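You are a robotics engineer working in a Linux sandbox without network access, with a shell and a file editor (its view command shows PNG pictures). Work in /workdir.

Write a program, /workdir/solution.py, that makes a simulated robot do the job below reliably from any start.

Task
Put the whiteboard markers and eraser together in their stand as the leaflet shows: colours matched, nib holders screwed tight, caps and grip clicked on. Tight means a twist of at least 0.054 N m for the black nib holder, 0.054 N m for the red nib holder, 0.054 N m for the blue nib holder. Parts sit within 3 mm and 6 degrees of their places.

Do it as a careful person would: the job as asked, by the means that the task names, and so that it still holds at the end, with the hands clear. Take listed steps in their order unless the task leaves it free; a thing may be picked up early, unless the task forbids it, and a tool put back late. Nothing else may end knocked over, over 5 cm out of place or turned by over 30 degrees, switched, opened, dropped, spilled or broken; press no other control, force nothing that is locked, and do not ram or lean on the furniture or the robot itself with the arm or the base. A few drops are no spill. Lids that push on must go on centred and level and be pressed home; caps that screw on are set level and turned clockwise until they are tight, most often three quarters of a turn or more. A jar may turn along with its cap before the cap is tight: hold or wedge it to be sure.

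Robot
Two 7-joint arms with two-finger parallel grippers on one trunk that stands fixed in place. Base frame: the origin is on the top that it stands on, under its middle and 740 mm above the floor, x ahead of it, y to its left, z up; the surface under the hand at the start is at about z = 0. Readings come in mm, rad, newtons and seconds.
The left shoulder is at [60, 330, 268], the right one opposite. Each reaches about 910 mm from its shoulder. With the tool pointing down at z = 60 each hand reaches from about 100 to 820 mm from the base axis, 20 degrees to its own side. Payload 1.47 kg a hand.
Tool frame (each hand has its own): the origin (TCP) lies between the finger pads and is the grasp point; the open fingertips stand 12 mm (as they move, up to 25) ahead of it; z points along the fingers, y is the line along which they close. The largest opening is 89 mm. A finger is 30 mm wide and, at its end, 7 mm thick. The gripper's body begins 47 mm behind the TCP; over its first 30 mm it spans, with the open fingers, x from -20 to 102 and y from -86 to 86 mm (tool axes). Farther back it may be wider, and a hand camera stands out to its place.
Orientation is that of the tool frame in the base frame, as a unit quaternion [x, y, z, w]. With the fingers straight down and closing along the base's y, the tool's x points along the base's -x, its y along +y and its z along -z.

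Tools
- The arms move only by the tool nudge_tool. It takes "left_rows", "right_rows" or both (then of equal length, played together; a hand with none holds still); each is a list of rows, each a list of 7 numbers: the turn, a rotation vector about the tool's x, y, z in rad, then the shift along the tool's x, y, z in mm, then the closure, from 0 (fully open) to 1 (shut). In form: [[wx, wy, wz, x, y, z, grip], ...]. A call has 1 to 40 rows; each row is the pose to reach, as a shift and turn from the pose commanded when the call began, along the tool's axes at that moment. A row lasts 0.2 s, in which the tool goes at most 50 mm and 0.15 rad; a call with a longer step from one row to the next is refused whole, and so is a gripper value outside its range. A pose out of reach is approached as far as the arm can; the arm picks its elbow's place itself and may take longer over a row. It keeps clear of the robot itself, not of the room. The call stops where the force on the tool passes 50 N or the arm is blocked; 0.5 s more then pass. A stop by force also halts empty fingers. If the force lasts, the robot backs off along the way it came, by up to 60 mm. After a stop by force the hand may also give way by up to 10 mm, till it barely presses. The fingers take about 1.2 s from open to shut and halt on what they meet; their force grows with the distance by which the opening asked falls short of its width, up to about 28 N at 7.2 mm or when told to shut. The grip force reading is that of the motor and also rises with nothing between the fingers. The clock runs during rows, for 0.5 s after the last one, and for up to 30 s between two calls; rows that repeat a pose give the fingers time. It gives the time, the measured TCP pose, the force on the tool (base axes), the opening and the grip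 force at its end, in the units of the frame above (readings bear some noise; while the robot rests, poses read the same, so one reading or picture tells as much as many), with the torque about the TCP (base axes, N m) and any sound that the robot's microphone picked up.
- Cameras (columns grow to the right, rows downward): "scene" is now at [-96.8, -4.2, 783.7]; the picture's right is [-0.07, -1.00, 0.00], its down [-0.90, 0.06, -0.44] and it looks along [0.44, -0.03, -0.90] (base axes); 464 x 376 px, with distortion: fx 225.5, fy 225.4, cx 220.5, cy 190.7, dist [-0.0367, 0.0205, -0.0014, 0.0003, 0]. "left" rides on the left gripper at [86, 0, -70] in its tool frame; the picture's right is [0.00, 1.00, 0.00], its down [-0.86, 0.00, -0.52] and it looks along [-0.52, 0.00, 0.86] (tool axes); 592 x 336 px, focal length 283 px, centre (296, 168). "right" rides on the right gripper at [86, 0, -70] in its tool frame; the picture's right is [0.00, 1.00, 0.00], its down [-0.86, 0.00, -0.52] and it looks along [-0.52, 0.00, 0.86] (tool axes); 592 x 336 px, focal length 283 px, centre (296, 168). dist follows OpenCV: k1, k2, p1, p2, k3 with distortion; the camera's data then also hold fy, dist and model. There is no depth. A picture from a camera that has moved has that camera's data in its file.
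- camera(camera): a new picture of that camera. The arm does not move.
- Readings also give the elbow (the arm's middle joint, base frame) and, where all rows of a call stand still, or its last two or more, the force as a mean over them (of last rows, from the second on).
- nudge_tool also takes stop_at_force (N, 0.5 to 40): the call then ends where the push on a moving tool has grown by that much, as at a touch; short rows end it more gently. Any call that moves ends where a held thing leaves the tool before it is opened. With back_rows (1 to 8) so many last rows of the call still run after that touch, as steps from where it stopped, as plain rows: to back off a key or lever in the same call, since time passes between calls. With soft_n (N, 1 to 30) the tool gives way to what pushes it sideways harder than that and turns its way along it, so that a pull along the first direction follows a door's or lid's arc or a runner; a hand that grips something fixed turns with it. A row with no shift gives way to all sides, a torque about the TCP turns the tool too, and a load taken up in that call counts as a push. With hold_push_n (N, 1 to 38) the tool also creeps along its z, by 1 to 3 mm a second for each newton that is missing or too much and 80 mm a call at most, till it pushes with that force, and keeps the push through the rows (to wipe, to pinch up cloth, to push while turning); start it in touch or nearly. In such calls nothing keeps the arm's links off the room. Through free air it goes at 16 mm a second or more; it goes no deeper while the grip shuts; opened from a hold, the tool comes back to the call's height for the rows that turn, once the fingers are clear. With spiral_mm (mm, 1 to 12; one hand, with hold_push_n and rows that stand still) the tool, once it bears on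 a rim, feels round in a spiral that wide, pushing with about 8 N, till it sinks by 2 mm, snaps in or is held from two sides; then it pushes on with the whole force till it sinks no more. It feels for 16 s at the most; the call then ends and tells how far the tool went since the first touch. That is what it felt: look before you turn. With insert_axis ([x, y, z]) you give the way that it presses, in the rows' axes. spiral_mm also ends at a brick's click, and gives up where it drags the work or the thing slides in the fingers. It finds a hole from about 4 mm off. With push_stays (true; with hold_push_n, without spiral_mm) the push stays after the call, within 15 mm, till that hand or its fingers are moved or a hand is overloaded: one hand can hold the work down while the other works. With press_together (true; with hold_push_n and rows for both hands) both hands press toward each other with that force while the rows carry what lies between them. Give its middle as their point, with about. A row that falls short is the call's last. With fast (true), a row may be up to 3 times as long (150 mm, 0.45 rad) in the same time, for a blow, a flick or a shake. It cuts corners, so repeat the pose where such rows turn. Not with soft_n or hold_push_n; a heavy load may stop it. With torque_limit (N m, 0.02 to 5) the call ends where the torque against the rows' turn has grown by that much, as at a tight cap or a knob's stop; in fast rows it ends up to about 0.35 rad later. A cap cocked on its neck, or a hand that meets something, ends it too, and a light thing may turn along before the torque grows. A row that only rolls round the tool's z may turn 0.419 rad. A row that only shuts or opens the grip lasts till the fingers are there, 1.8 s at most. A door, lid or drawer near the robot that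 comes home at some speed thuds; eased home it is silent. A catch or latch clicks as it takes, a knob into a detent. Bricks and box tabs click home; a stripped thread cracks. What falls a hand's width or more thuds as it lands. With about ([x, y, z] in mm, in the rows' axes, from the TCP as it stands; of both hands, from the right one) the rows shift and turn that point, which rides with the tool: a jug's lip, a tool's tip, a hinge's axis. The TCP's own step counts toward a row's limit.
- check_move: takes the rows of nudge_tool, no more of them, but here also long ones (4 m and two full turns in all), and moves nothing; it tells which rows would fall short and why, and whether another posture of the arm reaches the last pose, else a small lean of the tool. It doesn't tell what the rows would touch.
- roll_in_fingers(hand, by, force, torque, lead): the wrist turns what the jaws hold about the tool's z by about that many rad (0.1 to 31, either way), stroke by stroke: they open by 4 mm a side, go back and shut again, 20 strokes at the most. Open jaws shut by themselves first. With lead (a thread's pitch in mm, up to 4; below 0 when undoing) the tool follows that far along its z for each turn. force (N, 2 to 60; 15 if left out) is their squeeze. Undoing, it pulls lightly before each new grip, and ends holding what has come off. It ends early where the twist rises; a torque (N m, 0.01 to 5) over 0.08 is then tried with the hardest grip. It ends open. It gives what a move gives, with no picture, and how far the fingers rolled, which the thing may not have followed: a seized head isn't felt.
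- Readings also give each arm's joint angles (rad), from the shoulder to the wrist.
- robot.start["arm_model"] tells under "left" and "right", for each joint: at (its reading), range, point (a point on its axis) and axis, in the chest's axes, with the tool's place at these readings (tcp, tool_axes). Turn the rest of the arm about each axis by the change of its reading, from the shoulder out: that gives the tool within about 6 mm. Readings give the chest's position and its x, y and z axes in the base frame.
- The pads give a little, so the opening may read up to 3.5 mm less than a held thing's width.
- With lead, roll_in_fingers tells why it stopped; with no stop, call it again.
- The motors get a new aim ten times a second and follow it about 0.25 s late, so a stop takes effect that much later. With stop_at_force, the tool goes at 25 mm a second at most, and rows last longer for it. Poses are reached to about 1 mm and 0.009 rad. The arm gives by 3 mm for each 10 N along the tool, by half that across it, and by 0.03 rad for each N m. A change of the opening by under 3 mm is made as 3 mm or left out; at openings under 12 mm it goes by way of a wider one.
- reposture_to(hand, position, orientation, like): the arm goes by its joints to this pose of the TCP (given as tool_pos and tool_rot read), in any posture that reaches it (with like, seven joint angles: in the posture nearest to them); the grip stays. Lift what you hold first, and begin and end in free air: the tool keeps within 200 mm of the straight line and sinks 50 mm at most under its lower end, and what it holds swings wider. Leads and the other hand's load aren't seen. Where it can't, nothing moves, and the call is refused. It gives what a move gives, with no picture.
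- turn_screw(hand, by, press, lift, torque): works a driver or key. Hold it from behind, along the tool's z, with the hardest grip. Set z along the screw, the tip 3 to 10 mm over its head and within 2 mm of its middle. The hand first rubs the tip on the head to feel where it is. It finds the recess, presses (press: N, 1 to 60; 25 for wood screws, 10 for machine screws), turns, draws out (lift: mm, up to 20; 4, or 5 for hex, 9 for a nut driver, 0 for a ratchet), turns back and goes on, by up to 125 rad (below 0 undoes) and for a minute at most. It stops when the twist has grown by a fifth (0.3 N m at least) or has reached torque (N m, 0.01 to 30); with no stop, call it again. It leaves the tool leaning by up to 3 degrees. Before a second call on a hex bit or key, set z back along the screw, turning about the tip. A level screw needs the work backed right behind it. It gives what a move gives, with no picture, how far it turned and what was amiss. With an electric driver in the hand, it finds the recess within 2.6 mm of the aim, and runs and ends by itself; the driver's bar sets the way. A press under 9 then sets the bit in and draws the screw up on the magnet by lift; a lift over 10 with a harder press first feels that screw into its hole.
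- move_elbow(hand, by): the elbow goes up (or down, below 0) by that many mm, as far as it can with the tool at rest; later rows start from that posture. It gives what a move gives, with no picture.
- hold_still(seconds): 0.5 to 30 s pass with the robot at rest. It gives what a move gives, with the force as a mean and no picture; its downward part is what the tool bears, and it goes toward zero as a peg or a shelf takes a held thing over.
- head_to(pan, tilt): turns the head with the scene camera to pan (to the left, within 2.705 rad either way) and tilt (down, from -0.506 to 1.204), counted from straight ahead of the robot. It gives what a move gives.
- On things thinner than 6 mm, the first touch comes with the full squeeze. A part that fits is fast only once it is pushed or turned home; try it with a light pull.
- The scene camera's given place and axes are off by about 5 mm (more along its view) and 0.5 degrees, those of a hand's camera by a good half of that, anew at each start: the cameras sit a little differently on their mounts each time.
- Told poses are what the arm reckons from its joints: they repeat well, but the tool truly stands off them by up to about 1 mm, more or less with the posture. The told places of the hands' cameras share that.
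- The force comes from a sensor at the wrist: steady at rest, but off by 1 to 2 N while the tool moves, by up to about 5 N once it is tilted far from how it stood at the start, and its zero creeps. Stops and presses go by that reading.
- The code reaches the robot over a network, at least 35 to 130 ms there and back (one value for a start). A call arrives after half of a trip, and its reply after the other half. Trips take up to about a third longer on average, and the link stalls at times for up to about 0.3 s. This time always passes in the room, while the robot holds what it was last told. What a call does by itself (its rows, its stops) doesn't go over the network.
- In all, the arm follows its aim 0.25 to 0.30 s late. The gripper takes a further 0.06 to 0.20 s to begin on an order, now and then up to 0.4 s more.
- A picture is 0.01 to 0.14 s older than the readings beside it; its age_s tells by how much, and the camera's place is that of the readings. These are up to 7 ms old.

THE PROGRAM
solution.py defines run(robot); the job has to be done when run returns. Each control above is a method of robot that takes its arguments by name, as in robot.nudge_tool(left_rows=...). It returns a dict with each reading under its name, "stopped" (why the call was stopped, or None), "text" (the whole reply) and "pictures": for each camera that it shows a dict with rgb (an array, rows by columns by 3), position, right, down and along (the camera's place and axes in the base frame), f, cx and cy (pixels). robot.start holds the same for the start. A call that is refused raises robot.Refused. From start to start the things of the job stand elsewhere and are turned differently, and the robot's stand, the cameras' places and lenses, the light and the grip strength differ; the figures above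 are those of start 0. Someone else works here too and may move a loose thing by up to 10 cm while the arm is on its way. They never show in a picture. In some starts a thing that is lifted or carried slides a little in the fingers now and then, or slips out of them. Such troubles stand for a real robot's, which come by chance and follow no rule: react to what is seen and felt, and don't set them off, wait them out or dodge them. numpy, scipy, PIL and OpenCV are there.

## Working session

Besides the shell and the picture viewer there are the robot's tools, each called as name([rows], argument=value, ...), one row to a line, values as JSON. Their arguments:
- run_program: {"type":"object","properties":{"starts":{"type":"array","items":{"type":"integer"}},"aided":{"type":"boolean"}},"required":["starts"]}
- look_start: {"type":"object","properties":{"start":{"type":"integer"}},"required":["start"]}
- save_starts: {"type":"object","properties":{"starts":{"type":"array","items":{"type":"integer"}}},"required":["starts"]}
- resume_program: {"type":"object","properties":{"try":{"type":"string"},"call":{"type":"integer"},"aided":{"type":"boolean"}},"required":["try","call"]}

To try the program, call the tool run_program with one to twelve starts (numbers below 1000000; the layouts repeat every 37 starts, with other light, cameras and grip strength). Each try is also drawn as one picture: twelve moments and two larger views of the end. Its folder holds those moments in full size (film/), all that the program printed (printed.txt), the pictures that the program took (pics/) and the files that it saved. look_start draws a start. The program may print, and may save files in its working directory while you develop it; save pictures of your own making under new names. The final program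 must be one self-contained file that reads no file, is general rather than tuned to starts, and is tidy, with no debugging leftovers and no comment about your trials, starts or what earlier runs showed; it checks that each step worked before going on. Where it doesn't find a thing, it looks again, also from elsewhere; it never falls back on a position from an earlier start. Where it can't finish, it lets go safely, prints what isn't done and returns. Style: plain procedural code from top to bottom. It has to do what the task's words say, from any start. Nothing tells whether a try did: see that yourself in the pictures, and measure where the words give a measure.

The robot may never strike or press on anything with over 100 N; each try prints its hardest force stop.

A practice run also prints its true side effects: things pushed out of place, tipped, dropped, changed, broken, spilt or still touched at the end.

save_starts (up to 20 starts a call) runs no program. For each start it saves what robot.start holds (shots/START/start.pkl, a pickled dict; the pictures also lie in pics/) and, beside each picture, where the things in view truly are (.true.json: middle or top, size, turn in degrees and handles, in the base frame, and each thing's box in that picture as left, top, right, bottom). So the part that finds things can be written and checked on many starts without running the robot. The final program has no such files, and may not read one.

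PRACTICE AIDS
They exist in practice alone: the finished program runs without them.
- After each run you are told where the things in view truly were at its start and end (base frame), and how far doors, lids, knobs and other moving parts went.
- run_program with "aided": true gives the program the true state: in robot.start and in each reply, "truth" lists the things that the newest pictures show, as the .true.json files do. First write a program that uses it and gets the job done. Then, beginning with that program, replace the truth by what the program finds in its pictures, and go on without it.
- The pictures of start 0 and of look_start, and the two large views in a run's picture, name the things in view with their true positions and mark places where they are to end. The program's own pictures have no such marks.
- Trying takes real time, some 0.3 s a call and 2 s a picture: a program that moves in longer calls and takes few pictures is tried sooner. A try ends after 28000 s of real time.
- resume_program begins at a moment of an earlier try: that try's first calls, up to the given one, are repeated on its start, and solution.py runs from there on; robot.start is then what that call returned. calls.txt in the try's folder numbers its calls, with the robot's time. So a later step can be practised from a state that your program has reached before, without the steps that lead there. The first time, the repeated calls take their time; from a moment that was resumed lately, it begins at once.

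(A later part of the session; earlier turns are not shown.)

View /workdir/view/end069.png

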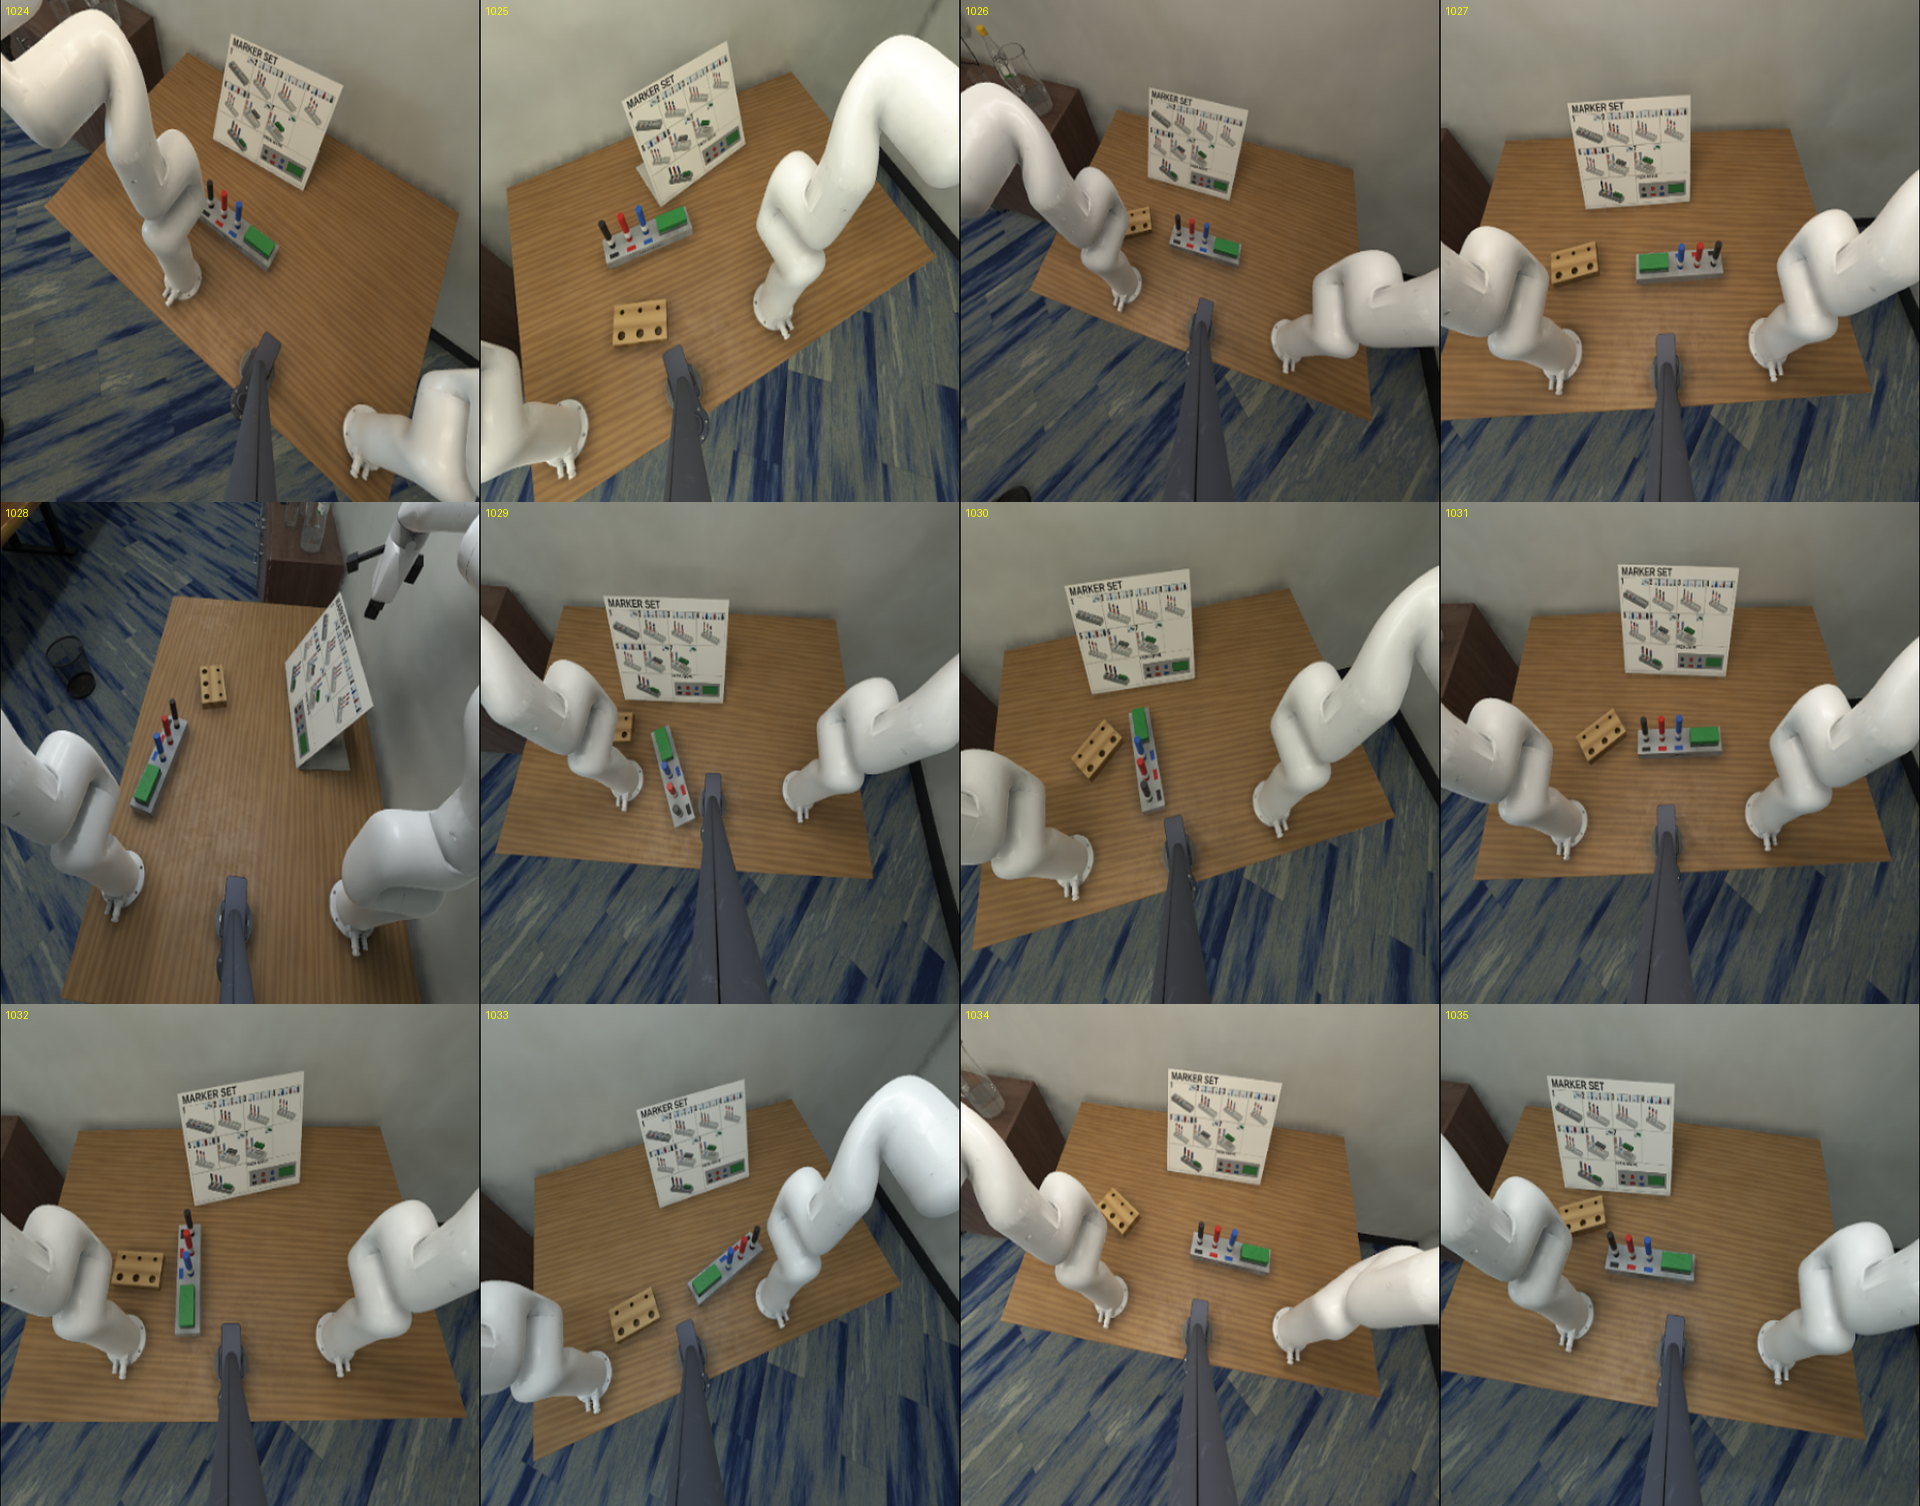

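run_program(starts=[1036,1037,1074])

```text
start 1036: the program ran to its end; ended at 1502 s after 970 calls; force stops 0; side effects: none; picture: runs/070_start1036/film.png
truly, at the start (base frame, mm): marker stand middle [263.0, 112.0, 18.0], turned -89.0 degrees; black marker barrel middle [381.0, 279.0, 48.0], turned -75.0 degrees; black ink cartridge middle [449.0, 240.0, 49.0], turned -75.0 degrees; red marker barrel middle [394.0, 226.0, 48.0], turned -75.0 degrees; red ink cartridge middle [421.0, 347.0, 49.0], turned -75.0 degrees; blue marker barrel middle [367.0, 332.0, 48.0], turned -75.0 degrees; blue ink cartridge middle [435.0, 293.0, 49.0], turned -75.0 degrees; felt pad middle [129.0, -101.0, 9.0], turned 80.0 degrees; black nib holder middle [146.0, -236.0, 9.0], turned 98.0 degrees; black marker cap middle [279.0, -305.0, 11.0], turned 8.0 degrees; red nib holder middle [446.0, -70.0, 9.0], turned -115.0 degrees; red marker cap middle [318.0, -255.0, 11.0], turned -162.0 degrees; blue nib holder middle [360.0, 122.0, 9.0], turned -158.0 degrees; blue marker cap middle [349.0, -135.0, 11.0], turned -74.0 degrees; eraser grip middle [451.0, 40.0, 10.0], turned 69.0 degrees; refill rack middle [408.0, 286.0, 15.0], turned -75.0 degrees
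truly, at the end (base frame, mm): marker stand middle [263.0, 110.0, 18.0], turned -89.0 degrees; black marker barrel middle [269.0, 229.0, 51.0], turned 149.0 degrees; red marker barrel middle [270.0, 172.0, 51.0], turned 119.0 degrees; blue marker barrel middle [271.0, 114.0, 51.0], turned 78.0 degrees; felt pad middle [265.0, 22.0, 40.0], turned 91.0 degrees; black marker cap middle [269.0, 229.0, 123.0], turned 32.0 degrees; red marker cap middle [270.0, 172.0, 123.0], turned -33.0 degrees; blue nib holder middle [271.0, 114.0, 110.0], turned -137.0 degrees; blue marker cap middle [271.0, 114.0, 123.0], turned -49.0 degrees; eraser grip middle [265.0, 22.0, 55.0], turned 91.0 degrees
The black cartridge has slipped out of the fingers.
The black cartridge has slipped out of the fingers.
The markers and the eraser are together in their stand.

start 1037: the program ran to its end; ended at 1674 s after 1079 calls; force stops 0; side effects: none; picture: runs/070_start1037/film.png
truly, at the start (base frame, mm): marker stand middle [186.0, -234.0, 18.0], turned 97.0 degrees; black marker barrel middle [183.0, -516.0, 48.0], turned 89.0 degrees; black ink cartridge middle [128.0, -459.0, 49.0], turned 89.0 degrees; red marker barrel middle [184.0, -461.0, 48.0], turned 89.0 degrees; red ink cartridge middle [126.0, -569.0, 49.0], turned 89.0 degrees; blue marker barrel middle [182.0, -571.0, 48.0], turned 89.0 degrees; blue ink cartridge middle [127.0, -514.0, 49.0], turned 89.0 degrees; felt pad middle [376.0, -12.0, 9.0], turned -101.0 degrees; black nib holder middle [158.0, -39.0, 9.0], turned -176.0 degrees; black marker cap middle [93.0, 80.0, 11.0], turned -17.0 degrees; red nib holder middle [79.0, -38.0, 9.0], turned 167.0 degrees; red marker cap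 middle [-35.0, -108.0, 11.0], turned -61.0 degrees; blue nib holder middle [350.0, 114.0, 9.0], turned -47.0 degrees; blue marker cap middle [11.0, -234.0, 11.0], turned 88.0 degrees; eraser grip middle [190.0, 88.0, 10.0], turned -58.0 degrees; refill rack middle [155.0, -515.0, 15.0], turned 89.0 degrees
truly, at the end (base frame, mm): marker stand middle [186.0, -234.0, 18.0], turned 97.0 degrees; black marker barrel middle [192.0, -354.0, 51.0], turned -97.0 degrees; red marker barrel middle [185.0, -296.0, 51.0], turned -102.0 degrees; blue marker barrel middle [178.0, -239.0, 51.0], turned 35.0 degrees; felt pad middle [175.0, -147.0, 40.0], turned 97.0 degrees; black nib holder middle [192.0, -354.0, 110.0], turned -123.0 degrees; black marker cap middle [192.0, -354.0, 123.0], turned -64.0 degrees; red nib holder middle [185.0, -296.0, 110.0], turned -121.0 degrees; red marker cap middle [185.0, -296.0, 123.0], turned 33.0 degrees; blue nib holder middle [178.0, -239.0, 110.0], turned -130.0 degrees; blue marker cap middle [178.0, -239.0, 123.0], turned 48.0 degrees; eraser grip middle [175.0, -147.0, 55.0], turned 97.0 degrees
The markers and the eraser are together in their stand.

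start 1074: the program ran to its end; ended at 2605 s after 1582 calls; force stops 0; side effects: none; picture: runs/070_start1074/film.png
truly, at the start (base frame, mm): marker stand middle [186.0, -234.0, 18.0], turned 97.0 degrees; black marker barrel middle [183.0, -515.0, 48.0], turned 89.0 degrees; black ink cartridge middle [128.0, -459.0, 49.0], turned 89.0 degrees; red marker barrel middle [184.0, -460.0, 48.0], turned 89.0 degrees; red ink cartridge middle [126.0, -569.0, 49.0], turned 89.0 degrees; blue marker barrel middle [182.0, -570.0, 48.0], turned 89.0 degrees; blue ink cartridge middle [127.0, -514.0, 49.0], turned 89.0 degrees; felt pad middle [376.0, -12.0, 9.0], turned -101.0 degrees; black nib holder middle [158.0, -39.0, 9.0], turned -176.0 degrees; black marker cap middle [93.0, 80.0, 11.0], turned -17.0 degrees; red nib holder middle [79.0, -38.0, 9.0], turned 167.0 degrees; red marker cap middle [-35.0, -108.0, 11.0], turned -61.0 degrees; blue nib holder middle [350.0, 114.0, 9.0], turned -47.0 degrees; blue marker cap middle [11.0, -234.0, 11.0], turned 88.0 degrees; eraser grip middle [190.0, 88.0, 10.0], turned -58.0 degrees; refill rack middle [155.0, -515.0, 15.0], turned 89.0 degrees
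truly, at the end (base frame, mm): marker stand middle [186.0, -234.0, 18.0], turned 97.0 degrees; black marker barrel middle [191.0, -354.0, 51.0], turned 79.0 degrees; black ink cartridge middle [191.0, -353.0, 56.0], turned 138.0 degrees; red marker barrel middle [185.0, -296.0, 51.0], turned -54.0 degrees; blue marker barrel middle [178.0, -239.0, 51.0], turned 66.0 degrees; felt pad middle [175.0, -146.0, 40.0], turned 97.0 degrees; black nib holder middle [164.0, -313.0, 45.0], turned -160.0 degrees; black marker cap middle [93.0, 80.0, 11.0], turned -17.0 degrees; red nib holder middle [185.0, -296.0, 110.0], turned -145.0 degrees; red marker cap middle [185.0, -296.0, 123.0], turned -10.0 degrees; blue nib holder middle [178.0, -239.0, 110.0], turned -109.0 degrees; blue marker cap middle [178.0, -239.0, 123.0], turned 62.0 degrees; eraser grip middle [175.0, -146.0, 55.0], turned 97.0 degrees
Not done: black nib holder, black cap
```

```bash
cd /workdir && cmp solution.py /tmp/final_068.py && echo same && python - <<'EOF'
from PIL import Image, ImageDraw
import glob
ds=sorted(glob.glob('runs/070_start*'))
W=Image.new('RGB',(3*480,502))
for i,d in enumerate(ds):
    f=sorted(glob.glob(d+'/film/*.png'))[-1]
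    im=Image.open(f).convert('RGB').resize((620,502),Image.LANCZOS).crop((70,0,550,502))
    ImageDraw.Draw(im).text((5,5),d[-4:],fill=(255,255,0))
    W.paste(im,(480*i,0))
W.save('view/end070.png')
EOF
```

```text
same
```

View /workdir/view/end070.png

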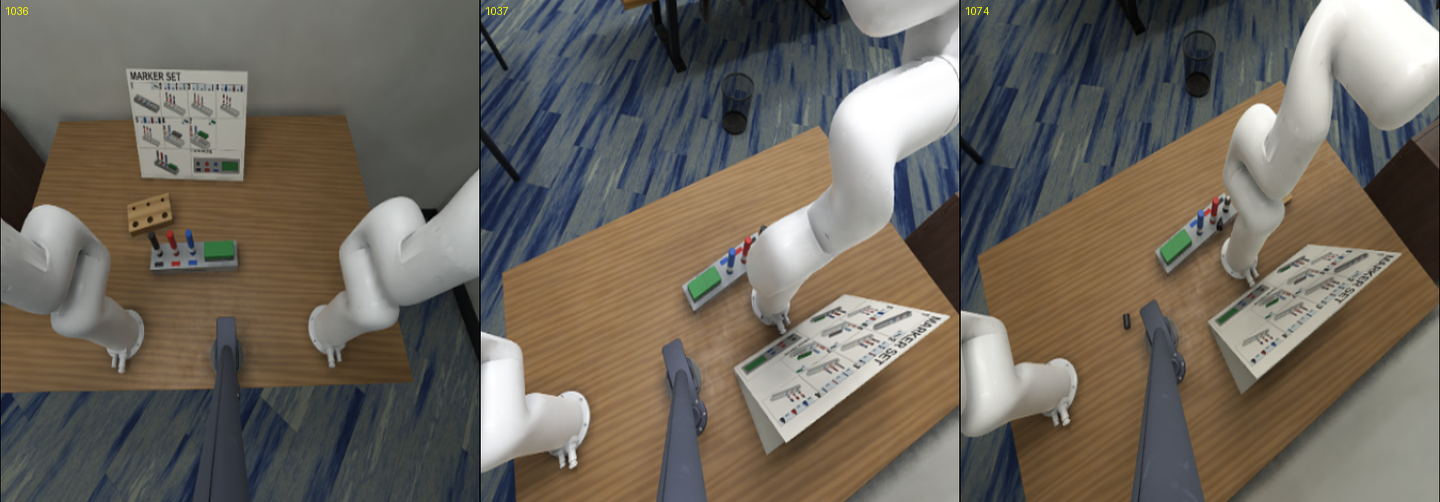

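```bash
cd /workdir/runs/070_start1074 && ls pics | wc -l && ls pics | head -4 && ls film && python - <<'EOF'
L=[l.split() for l in open('calls.txt')]
k=0;out=[];n=0
for l in L:
    if l[3]=='camera':
        k+=1; out.append(f"{k}:{float(l[1]):.0f}s/{n}"); n=0
    else: n+=1
print(' '.join(out[18:100]))
EOF
```

```text
304
000_left.json
000_left.png
000_right.json
000_right.png
00_0s.png
01_54s.png
02_141s.png
03_235s.png
04_370s.png
05_576s.png
06_882s.png
07_1085s.png
08_1334s.png
09_1646s.png
10_2242s.png
11_2605s.png
19:223s/6 20:230s/3 21:244s/6 22:255s/3 23:271s/8 24:288s/7 25:300s/6 26:319s/9 27:336s/8 28:358s/10 29:375s/9 30:399s/12 31:415s/8 32:419s/2 33:440s/11 34:542s/65 35:543s/0 36:559s/9 37:579s/9 38:584s/1 39:602s/9 40:620s/7 41:632s/6 42:642s/5 43:655s/5 44:689s/13 45:695s/3 46:699s/2 47:706s/4 48:714s/4 49:728s/6 50:734s/4 51:739s/2 52:747s/4 53:758s/6 54:767s/4 55:779s/6 56:790s/7 57:798s/4 58:804s/3 59:813s/5 60:819s/3 61:854s/15 62:864s/5 63:888s/13 64:908s/9 65:928s/10 66:936s/4 67:949s/6 68:965s/7 69:992s/14 70:1008s/8 71:1052s/24 72:1353s/275 73:1368s/7 74:1404s/21 75:1517s/83 76:1548s/13 77:1577s/14 78:1594s/7 79:1601s/4 80:1614s/8 81:1626s/6 82:1653s/11 83:1674s/10 84:1687s/6 85:1706s/9 86:1713s/3 87:1723s/5 88:1733s/4 89:1740s/4 90:1747s/3 91:1762s/7 92:1768s/2 93:1781s/6 94:1786s/2 95:1800s/8 96:1813s/6 97:1822s/4 98:1836s/6 99:1849s/7 100:1853s/3
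```

```bash
cd /workdir && python - <<'EOF'
from PIL import Image, ImageDraw
import glob
P=sorted(p for p in glob.glob('runs/070_start1074/pics/*.png') if '/000_' not in p)
ids=[32,33,34,35,36,37,38,39,40,41,42,43]
W=Image.new('RGB',(3*592,4*336))
for i,k in enumerate(ids):
    im=Image.open(P[k-1]).convert('RGB')
    ImageDraw.Draw(im).text((5,5),f"{k} "+P[k-1].split('/')[-1],fill=(255,255,0))
    W.paste(im,(592*(i%3),336*(i//3)))
W.save('view/a.png')
EOF
awk '$2>=438 && $2<=545 {printf "%s:%s ", $2, substr($4,1,3)}' runs/070_start1074/calls.txt
```

```text
438.4:nud 439.3:nud 439.5:cam 440.8:nud 443.7:nud 444.8:nud 445.8:nud 448.7:nud 449.8:nud 451.5:nud 453.2:nud 454.9:nud 456.6:nud 458.2:nud 459.9:nud 461.6:nud 463.3:nud 465.0:nud 465.9:nud 467.2:nud 468.3:nud 470.0:nud 471.7:nud 473.4:nud 475.1:nud 475.9:nud 476.8:nud 478.2:nud 479.5:nud 481.2:nud 482.9:nud 484.6:nud 486.2:nud 487.9:nud 489.6:nud 491.3:nud 493.0:nud 494.7:nud 496.4:nud 498.0:nud 499.7:nud 501.4:nud 503.1:nud 504.0:nud 505.4:nud 506.5:nud 508.2:nud 509.9:nud 511.5:nud 513.2:nud 515.0:nud 516.7:nud 518.4:nud 520.1:nud 521.4:nud 522.5:nud 524.2:nud 525.9:nud 527.5:nud 529.2:nud 530.9:nud 532.6:nud 533.5:nud 534.8:nud 536.6:nud 538.3:nud 539.7:rep 542.2:rep 542.3:cam 542.7:cam 
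```

View /workdir/view/a.png

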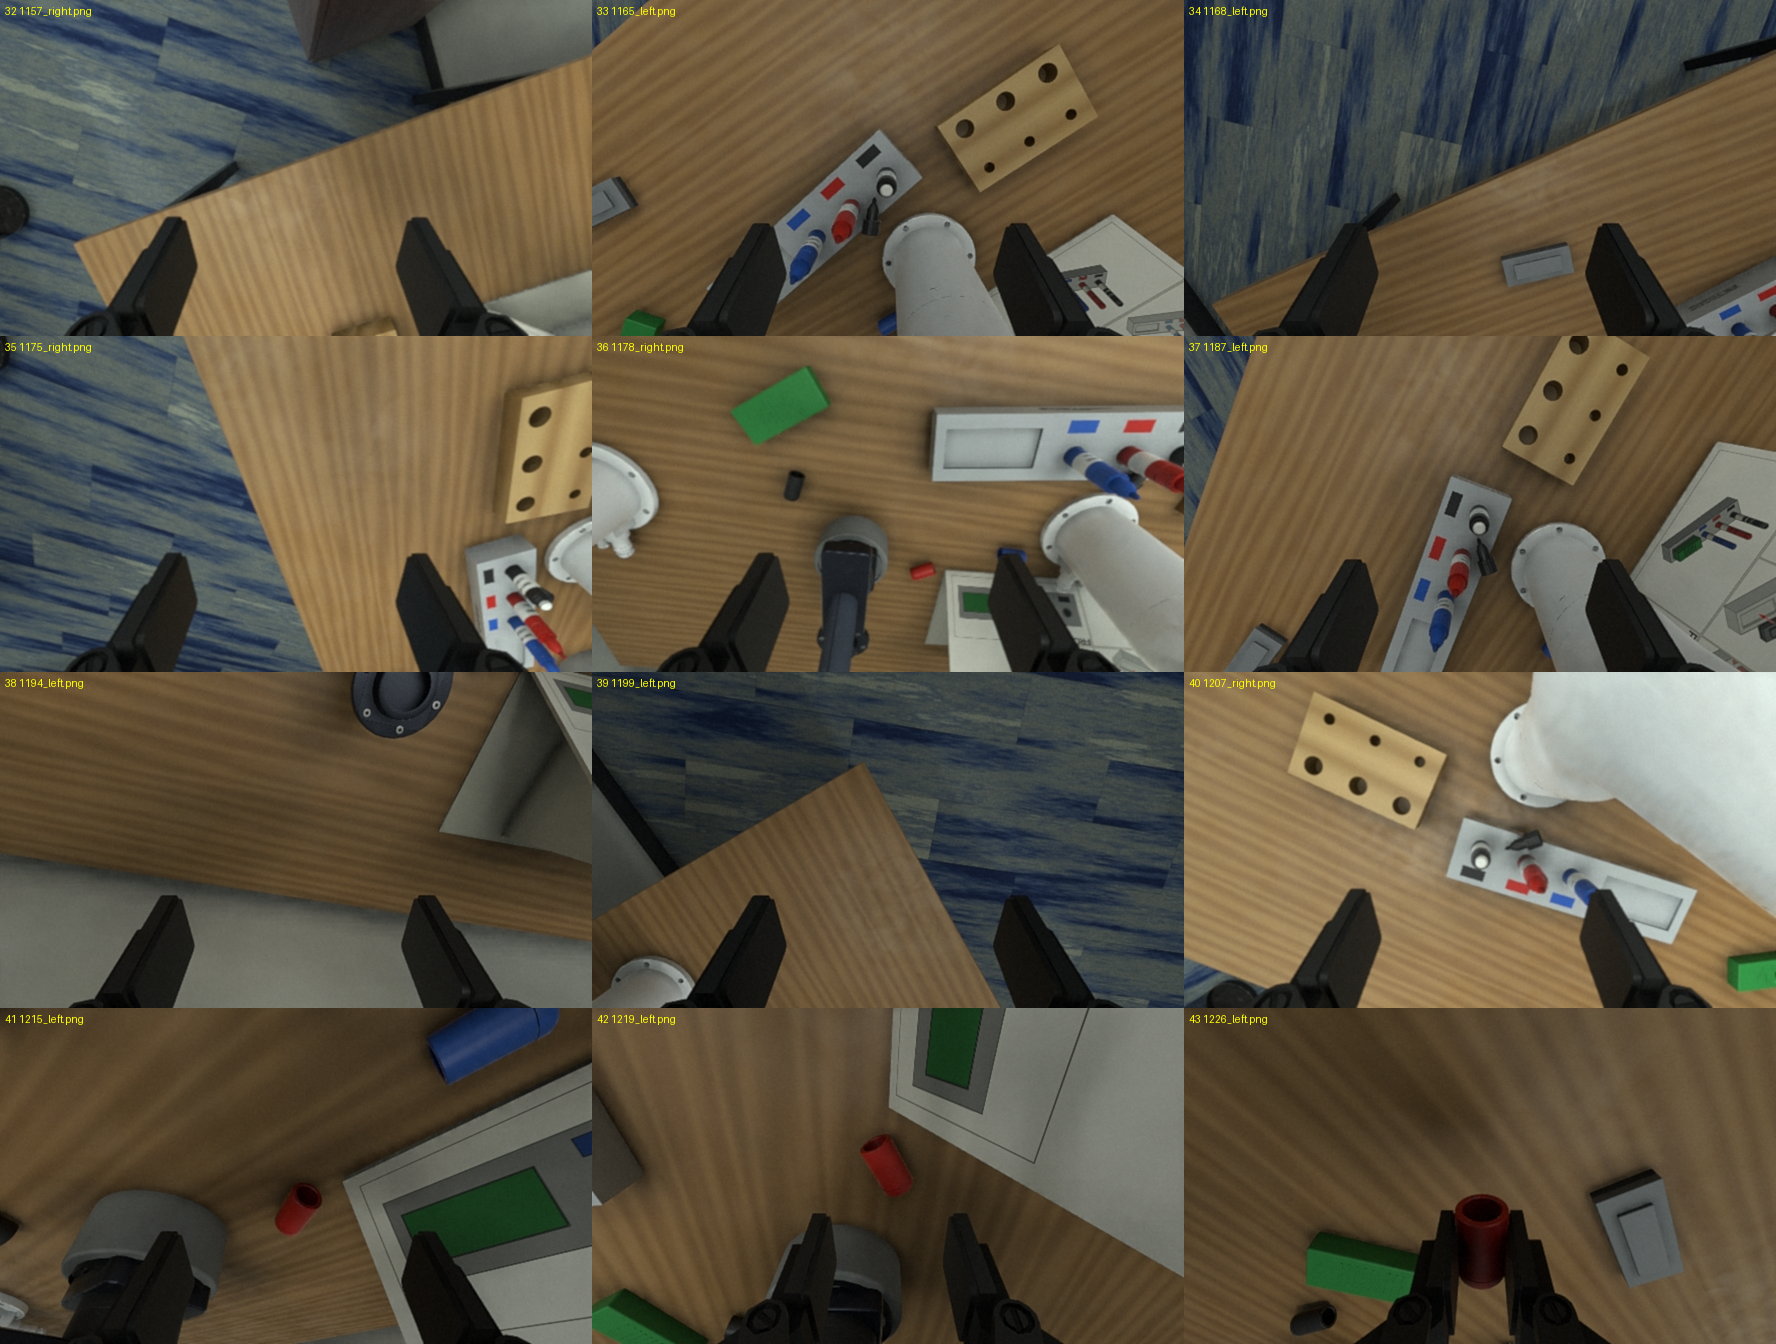

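```bash
cd /workdir && python - <<'EOF'
from PIL import Image, ImageDraw
import glob
P=sorted((p for p in glob.glob('runs/070_start1074/pics/*.png') if '/000_' not in p), key=lambda p:int(p.split('/')[-1].split('_')[0]))
ids=[33,34,35,36,37,38]
W=Image.new('RGB',(3*592,2*336))
for i,k in enumerate(ids):
    im=Image.open(P[k-1]).convert('RGB')
    ImageDraw.Draw(im).text((5,5),f"{k} "+P[k-1].split('/')[-1],fill=(255,255,0))
    W.paste(im,(592*(i%3),336*(i//3)))
W.save('view/a.png')
EOF
grep -n "^def " src/45_recognition.py; cat dev/env.py | head -30
```

```text
3:def lose_track(name, keep_in_rack=False):
13:def range_of(view, points):
17:def beside(view, names):
24:def well_seen(view, cells):
31:def is_bare(view, point):
38:def place_holder(name, pose):
47:def template_of(name):
66:def match_holder(view, name, pose):
81:def steepness(view, point):
85:def follow_holder(view, name):
106:def leaflet_foot():
110:def follow_leaflet(view):
121:def find_holders(views):
135:def is_needed(holder):
139:def missing_holders():
143:def sort_rack(view):
160:def top_of(name):
164:def table_sight(view):
174:def marks_like(view, colour):
182:def free_sight(view):
198:def patch_of(view, name, pose):
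202:def overlap(patch, blob, seen):
208:def level_at(point):
216:def centre_of(mask):
221:def pale(view):
225:def paleness(view, patch):
229:def has_band(view, pose):
234:def explain(view, seen, blob, name):
261:def sightings(view, seen, names):
288:def end_for_end(name, pose):
293:def is_gone(view, seen, name, found):
306:def taken_by(view, found):
310:def note_on_end(view, name):
323:def note_on_stand(view):
335:def note_parts(view, focus):
369:def hollowness(view, name, facing):
381:def note_part(view, name, pose):
402:def slide_of(view, hand):
413:def in_front_of(view, point):
420:def is_shown(view, name, pose):
444:def note_returns(view):
458:def take_stock(views, focus=None):
import glob,sys
sys.path.insert(0,'/workdir/dev')
_src=''.join(open(f).read() for f in ['/workdir/src/10_geometry.py','/workdir/src/05_debug.py']+sorted(glob.glob('/workdir/src/[2-9]*.py'))+['/workdir/dev/truthlib.py'])
exec(compile(_src.replace('open("log.txt", "w")','sys.stdout'),'all','exec'))
open('/tmp/all.py','w').write(_src)
from layouts import layout
def reset():
    for d in(now,opening,held,things,room,slots,mounting,balance,tints,last_seen,trust): d.clear()
    done.clear();racked.clear();calibration.update(left=.5,right=.5)
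def start(s):
    reset();st=pickle.load(open(f'/workdir/shots/{s}/start.pkl','rb'));now.update(st);return st
def show(view,items=(),scale=2,mask=True,crop=None,flip=None):
    im=np.clip(255*(view['rgb'][:,:,::-1]/2.4)**.75,0,255).astype(np.uint8)
    if mask: im[view['seen']<.5]//=2
    im=cv2.resize(im,None,fx=scale,fy=scale,interpolation=cv2.INTER_CUBIC)
    for shape,pose,col in items:
        for c,pieces in shape:
            p,n=outline(view,pieces,pose,1.5);p=carry(pose,p);p=p[carry(view['to_camera'],p)[:,2]>10]
            for u in ((project(view,p)+.5)*scale-.5).round().astype(int):
                if 0<=u[0]<im.shape[1] and 0<=u[1]<im.shape[0]: im[u[1],u[0]]=col
    if crop is not None:
        u=((project(view,np.array(crop[0],float))+.5)*scale).astype(int);r=crop[1]
        im=cv2.copyMakeBorder(im,2*r,2*r,2*r,2*r,0);u=np.clip(u+2*r,r,np.array(im.shape[1::-1])-r);im=im[u[1]-r:u[1]+r,u[0]-r:u[0]+r]
    return np.ascontiguousarray(im[::-1,::-1]) if view['camera']!='scene' else im
def sheet(ims,cols,out='/workdir/view/a.png',labels=None):
    h=max(i.shape[0] for i in ims);w=max(i.shape[1] for i in ims);S=np.zeros((h*((len(ims)+cols-1)//cols),w*cols,3),np.uint8)
    for k,i in enumerate(ims):
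        S[k//cols*h:k//cols*h+i.shape[0],k%cols*w:k%cols*w+i.shape[1]]=i
        if labels: cv2.putText(S,str(labels[k]),(k%cols*w+3,k//cols*h+13),0,.45,(0,255,255),1)
    cv2.imwrite(out,S)
```

View /workdir/view/a.png

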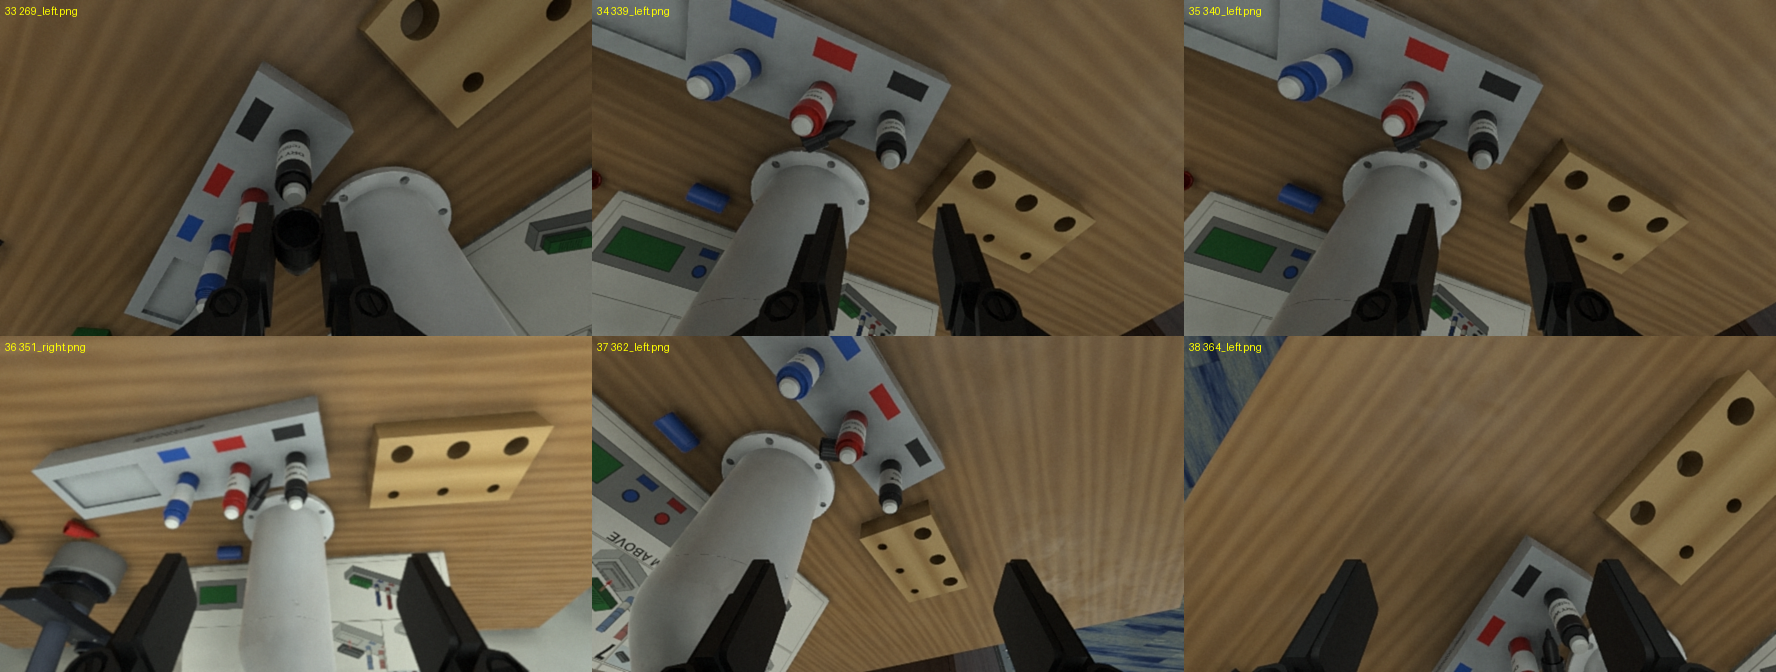

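```bash
cd /workdir && sed -n '160,368p' src/45_recognition.py | grep -v '# dbg$'; grep -n -A12 "^def prepare" src/40_vision.py; cat runs/070_start1074/pics/1165_left.json | tr -d ' \n' | cut -c1-400
```

```text
def top_of(name):
    return body_of(name)[0][1::2]


def table_sight(view):
    """The pixels that show the table; near its edge, the wood tells just how far it goes."""
    pixels = np.stack(np.meshgrid(*map(np.arange, view["seen"].shape[::-1])), -1)
    spots, spanned = on_level(view, pixels, 10), np.zeros(view["seen"].shape, np.uint8)
    wood = pixels[(view["maps"]["wood"] > 0.7) & over_table(spots, -10)]
    if len(wood):
        cv2.fillConvexPoly(spanned, cv2.convexHull(wood.astype(np.int32)), 1)
    return spanned | over_table(spots, 25)


def marks_like(view, colour):
    """The pixels of those labels and sockets of the stand which may be taken for a part of this colour."""
    sockets = [rings([(BLOCK["stand"][2], SOCKET_RADIUS)], *spot) for spot in SOCKETS.values()]
    marks = [piece for hue, pieces in shape_of("stand")[1:] + [("black", sockets)] for piece in pieces
             if colour in (hue, "black")]
    return covered(view, [carry(things["stand"], piece) for piece in marks], 3)


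def free_sight(view):
    """The pixels in which a loose part may show: the table, the holders' tops, and colour on their sides."""
    seen = beside(view, ["stand", "rack"]) * table_sight(view)
    for name in ("stand", "rack"):
        if name in things:
            marks = [carry(things[name], piece) for _, pieces in shape_of(name) for piece in pieces if name == "rack"]
            faces = np.maximum(covered(view, [top_of(name)]), covered(view, body_of(name), 3) * view["vivid"])
            seen = np.maximum(seen, faces * (1 - covered(view, marks, 3)))
    if "leaflet" in things:
        margin = LEAFLET_MARGIN * (range_of(view, leaflet_foot()).min() < NEAR)
        printed = np.maximum(body_of("leaflet", np.eye(4))[0], (margin, -np.inf, 0))
        seen *= 1 - covered(view, [carry(things["leaflet"], printed)], 3)
    on_pad = view["vivid"] * beside(view, [name for name in seated + racked if name != "pad"])
    return seen * np.maximum(beside(view, seated + racked), on_pad)


def patch_of(view, name, pose):
    return covered(view, [carry(pose, piece) for piece in shape_of(name)[0][1]])


def overlap(patch, blob, seen):
    """How well a patch and a blob agree; the blob's half-sure pixels may lie inside the patch or outside."""
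    outside = ((1 - patch) * ramp(blob, 0.5, 1)).sum()
    return (patch * np.minimum(2 * blob, 1)).sum() / ((patch * seen).sum() + outside + 1)


def level_at(point):
    """The height of what a loose part would rest on at a spot."""
    for name in ["pad"] * ("pad" in seated) + ["stand", "rack"]:
        if name in things and (abs(carry(inverse(things[name]), point)[:2]) < np.array(BLOCK[name][:2]) / 2 - 2).all():
            return ENTRANCE["grip"] if name == "pad" else BLOCK[name][2]
    return 0.0


def centre_of(mask):
    moments = cv2.moments(mask)
    return np.array([moments["m10"], moments["m01"]]) / max(moments["m00"], 1e-6)


def pale(view):
    return view["maps"]["plain"] * (1 - view["maps"]["dark"])


def paleness(view, patch):
    return (patch * pale(view)).sum() / (patch.sum() + 1)


def has_band(view, pose):
    """Whether a picture shows the white label of a barrel at the pose."""
    return paleness(view, covered(view, [carry(pose, rings([(z, 8) for z in BAND]))])) > 0.35


def explain(view, seen, blob, name):
    """The resting pose in which a part looks most like a blob, and how like: (score, pose)."""
    pixel = centre_of(blob)
    level = level_at(on_level(view, pixel, BLOCK["stand"][2] + 6))
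    point = on_level(view, pixel, level + 10)
    if not 0.3 < blob.sum() / (patch_of(view, name, shift(z=level) @ lying(name, point, 0)).sum() + 1) < 3:
        return 0, None
    guesses = []
    headings = ALL_ROUND[:12] if kind_of(name) in ("cap", "pad", "grip") else ALL_ROUND
    poses = [lying(name, point, heading) for heading in headings] + [standing(point)]
    if name in BLOCK and name in let_go_at:
        poses += [pose for heading in headings for pose in ways_to_rest(name, point, heading)[2:4]]
    for pose in poses:
        aim = on_level(view, pixel, level + middle_of(name, pose)[2])
        pose = shift(*(aim - middle_of(name, pose))) @ pose
        for _ in range(2):
            pose = shift(*(aim - on_level(view, centre_of(patch_of(view, name, pose) * seen), aim[2]))) @ pose
        guesses.append((overlap(patch_of(view, name, pose), blob, seen), pose))
    found, least_sight = [(0, None)], 0.35 if name in last_seen else 0.7  # a dropped part may lie against a holder
    guesses = [guess for guess in guesses if guess[0] > 0.5 and (kind_of(name) != "barrel" or has_band(view, guess[1]))]
    for _, pose in sorted(guesses, key=lambda guess: -guess[0])[:4]:
        pose, support, sight = fit_on_table(view, shape_of(name), pose, middle_of(name, pose), seen, (4, 3, 2, 2))
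        if sight > least_sight:
            found.append((overlap(patch_of(view, name, pose), blob, seen) * (0.5 + 0.5 * support), pose))
    return max(found, key=lambda guess: guess[0])


def sightings(view, seen, names):
    """Those loose parts, all of one colour, that a picture shows: name -> (pose, how well it is seen)."""
    if not names:
        return {}
    kernel, colour = np.ones((3, 3), np.uint8), view["maps"][colour_of(names[0])] * seen
    colour = cv2.morphologyEx(cv2.morphologyEx(colour, cv2.MORPH_OPEN, kernel), cv2.MORPH_CLOSE, kernel) * seen
    _, labels, boxes, centres = cv2.connectedComponentsWithStats((colour > 0.35).astype(np.uint8))
    blobs = []
    for label in np.flatnonzero(boxes[1:, 4] > 40) + 1:
        point, blob = on_level(view, centres[label], 10), np.pad(labels == label, 3).astype(np.uint8)
        rim = cv2.dilate(blob, kernel, iterations=2) - blob
        whole = np.pad(seen, 3)[rim > 0].mean()
        worth = ramp(whole, 0.5, 0.9) * min(NEAR / range_of(view, point), 1) * ramp(steepness(view, point), 0.1, 0.45)
        better_known = any(np.linalg.norm(middle_of(name) - point) < 30 and trust.get(name, 0) > worth
                           for name in names if name in things)
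        if whole > 0.55 and range_of(view, point) < FAR + 40 and not better_known:
            blobs.append((colour * cv2.dilate(blob, kernel)[3:-3, 3:-3], worth))
    if not blobs:
        return {}
    options = [[explain(view, seen, blob, name) for blob, _ in blobs] for name in names]
    least = 0.7 if kind_of(names[0]) in BLOCK else 0.58
    merits = np.array([[max(score - least, 0) for score, _ in row] for row in options])
    return {names[i]: (options[i][j][1], blobs[j][1] * ramp(options[i][j][0], 0.45, 0.82))
            for i, j in zip(*linear_sum_assignment(merits, maximize=True)) if merits[i, j] > 0}


def end_for_end(name, pose):
    """The pose of a part that is turned over on its place, its lower end where the upper one was."""
    return pose @ shift(z=length_of(name)) @ tip_over(np.pi) @ spin(np.pi)


def is_gone(view, seen, name, found):
    """Whether a picture shows the place of a loose part bare, or another part there."""
    patch, middle = patch_of(view, name, things[name]), middle_of(name)
    for other, (pose, worth) in found.items():
        clash = 35 if kind_of(other) == "barrel" else 14 * (worth >= trust.get(name, 0))
        if other != name and np.linalg.norm(middle_of(other, pose) - middle) < clash:
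            return True
    around = covered(view, body_of(name), 6)
    in_sight = (around * seen).sum() > 0.92 * around.sum() and around[1:-1, 1:-1].sum() == around.sum() > 100
    coloured = (view["maps"][colour_of(name)] * around).sum()
    return in_sight and range_of(view, middle) < FAR and coloured < 0.25 * patch.sum()


def taken_by(view, found):
    return covered(view, [piece for name, (pose, _) in found.items() for piece in body_of(name, pose)], 2)


def note_on_end(view, name):
    """A long part may stand on end right below where it left the fingers; tells whether a picture shows it there."""
    pose = shift(z=level_at(let_go_at[name])) @ standing(let_go_at[name])
    seen = beside(view, in_front_of(view, middle_of(name, pose)))
    pose, support, sight = fit_on_table(view, shape_of(name), pose, middle_of(name, pose), seen, (12, 8, 5, 3, 2, 2))
    if support < 0.24 or sight < 0.6 or not is_shown(view, name, pose):
        return False
    things[name], trust[name], let_go_at[name] = pose, 1, middle_of(name, pose)
    return True


def note_on_stand(view):
    """The pad may have dropped on the stand, from whose grey only its boss tells it."""
    plane = things["stand"] @ shift(*TRAY, BLOCK["stand"][2] + length_of("pad") + 1)
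    if range_of(view, plane[:3, 3]) < NEAR and steepness(view, plane[:3, 3]) > 0.5:
        poses = [plane @ spin(heading) for heading in np.arange(0, np.pi, 0.05)]
        marks = np.array([joint_marks(view, "pad", pose, 65) for pose in poses])
        turn, x, y = np.unravel_index(marks.argmax(), marks.shape)
        if marks.max() > 0.15:
            things["pad"], trust["pad"] = poses[turn] @ shift(x - 65, y - 65, -length_of("pad") - 1), 1


def note_parts(view, focus):
    """Bring the places of the loose parts up to date."""
    free, busy = free_sight(view), seated + racked + in_hands()
    on_end = [name for name in slots if name in let_go_at and name not in busy and note_on_end(view, name)]
    free, busy = free * beside(view, on_end), busy + on_end
    if "pad" in let_go_at and "pad" not in busy and ("pad" not in things or level_of("pad") > 30):
        note_on_stand(view)
    tops = covered(view, [top_of(name) for name in ("stand", "rack") if name in things])
    for colour in ("plain", "green") + COLOURS[::-1]:
        names = [name for name in PARTS if colour_of(name) == colour and name not in busy]
        seen = free * (beside(view, ["stand", "leaflet"]) if colour == "plain" else 1 - marks_like(view, colour))
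        barrel = [name for name in names if kind_of(name) == "barrel"]
        found = sightings(view, seen, barrel)
        others = [name for name in names if name not in barrel]
        found.update(sightings(view, seen * (1 - taken_by(view, found)), others))
        for name in names:
            open_to = seen * (1 - tops) if name in things and middle_of(name)[2] < 30 else seen
            if name in things and is_gone(view, open_to, name, found):
                lose_track(name)
            if name in found and found[name][1] >= trust.get(name, 0):
                pose, trust[name] = found[name]
                note_part(view, name, pose)
            elif name == focus and name in things:
                pose, support, sight = fit_on_table(view, shape_of(name), things[name], middle_of(name), open_to)
                fits = support > (0.38 if name in slots else 0.55) and sight > 0.4
                if fits and (name in others or has_band(view, pose)):
                    note_part(view, name, pose)
                elif sight > 0.6:
                    lose_track(name)
        free = free * (1 - taken_by(view, found))


113:def prepare(camera, picture):
114-    rgb, focal = picture["rgb"], np.array([picture["f"], picture.get("fy", picture["f"])])
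115-    centre = np.array([picture["cx"], picture["cy"]]) - 0.5
116-    within = np.ones(rgb.shape[:2], np.float32)
117-    if "dist" in picture:
118-        lens = np.array([[focal[0], 0, centre[0]], [0, focal[1], centre[1]], [0, 0, 1]])
119-        rgb, within = (cv2.undistort(image, lens, np.array(picture["dist"], float)) for image in (rgb, within))
120-    axes = Rotation.from_matrix(np.column_stack([picture[key] for key in ("right", "down", "along")])).as_matrix()
121-    pose = frame(picture["position"], axes) @ mounting.get(camera, np.eye(4))
122-    view = {"camera": camera, "pose": pose, "to_camera": inverse(pose), "focal": focal, "centre": centre}
123-    view["rgb"], view["maps"] = colour_maps(camera, rgb)
124-    vivid = sum(view["maps"][colour] for colour in ("red", "blue", "green")) > 0.6
125-    view["vivid"] = cv2.dilate(vivid.astype(np.float32), np.ones((9, 9), np.uint8))
{"position":[247.6,-395.4,360.9],"right":[-0.5789,-0.8154,0.0026],"down":[-0.801,0.5692,0.1852],"along":[-0.1525,0.1051,-0.9827],"f":282.6,"cx":296.0,"cy":168.0,"age_s":0.037}
```

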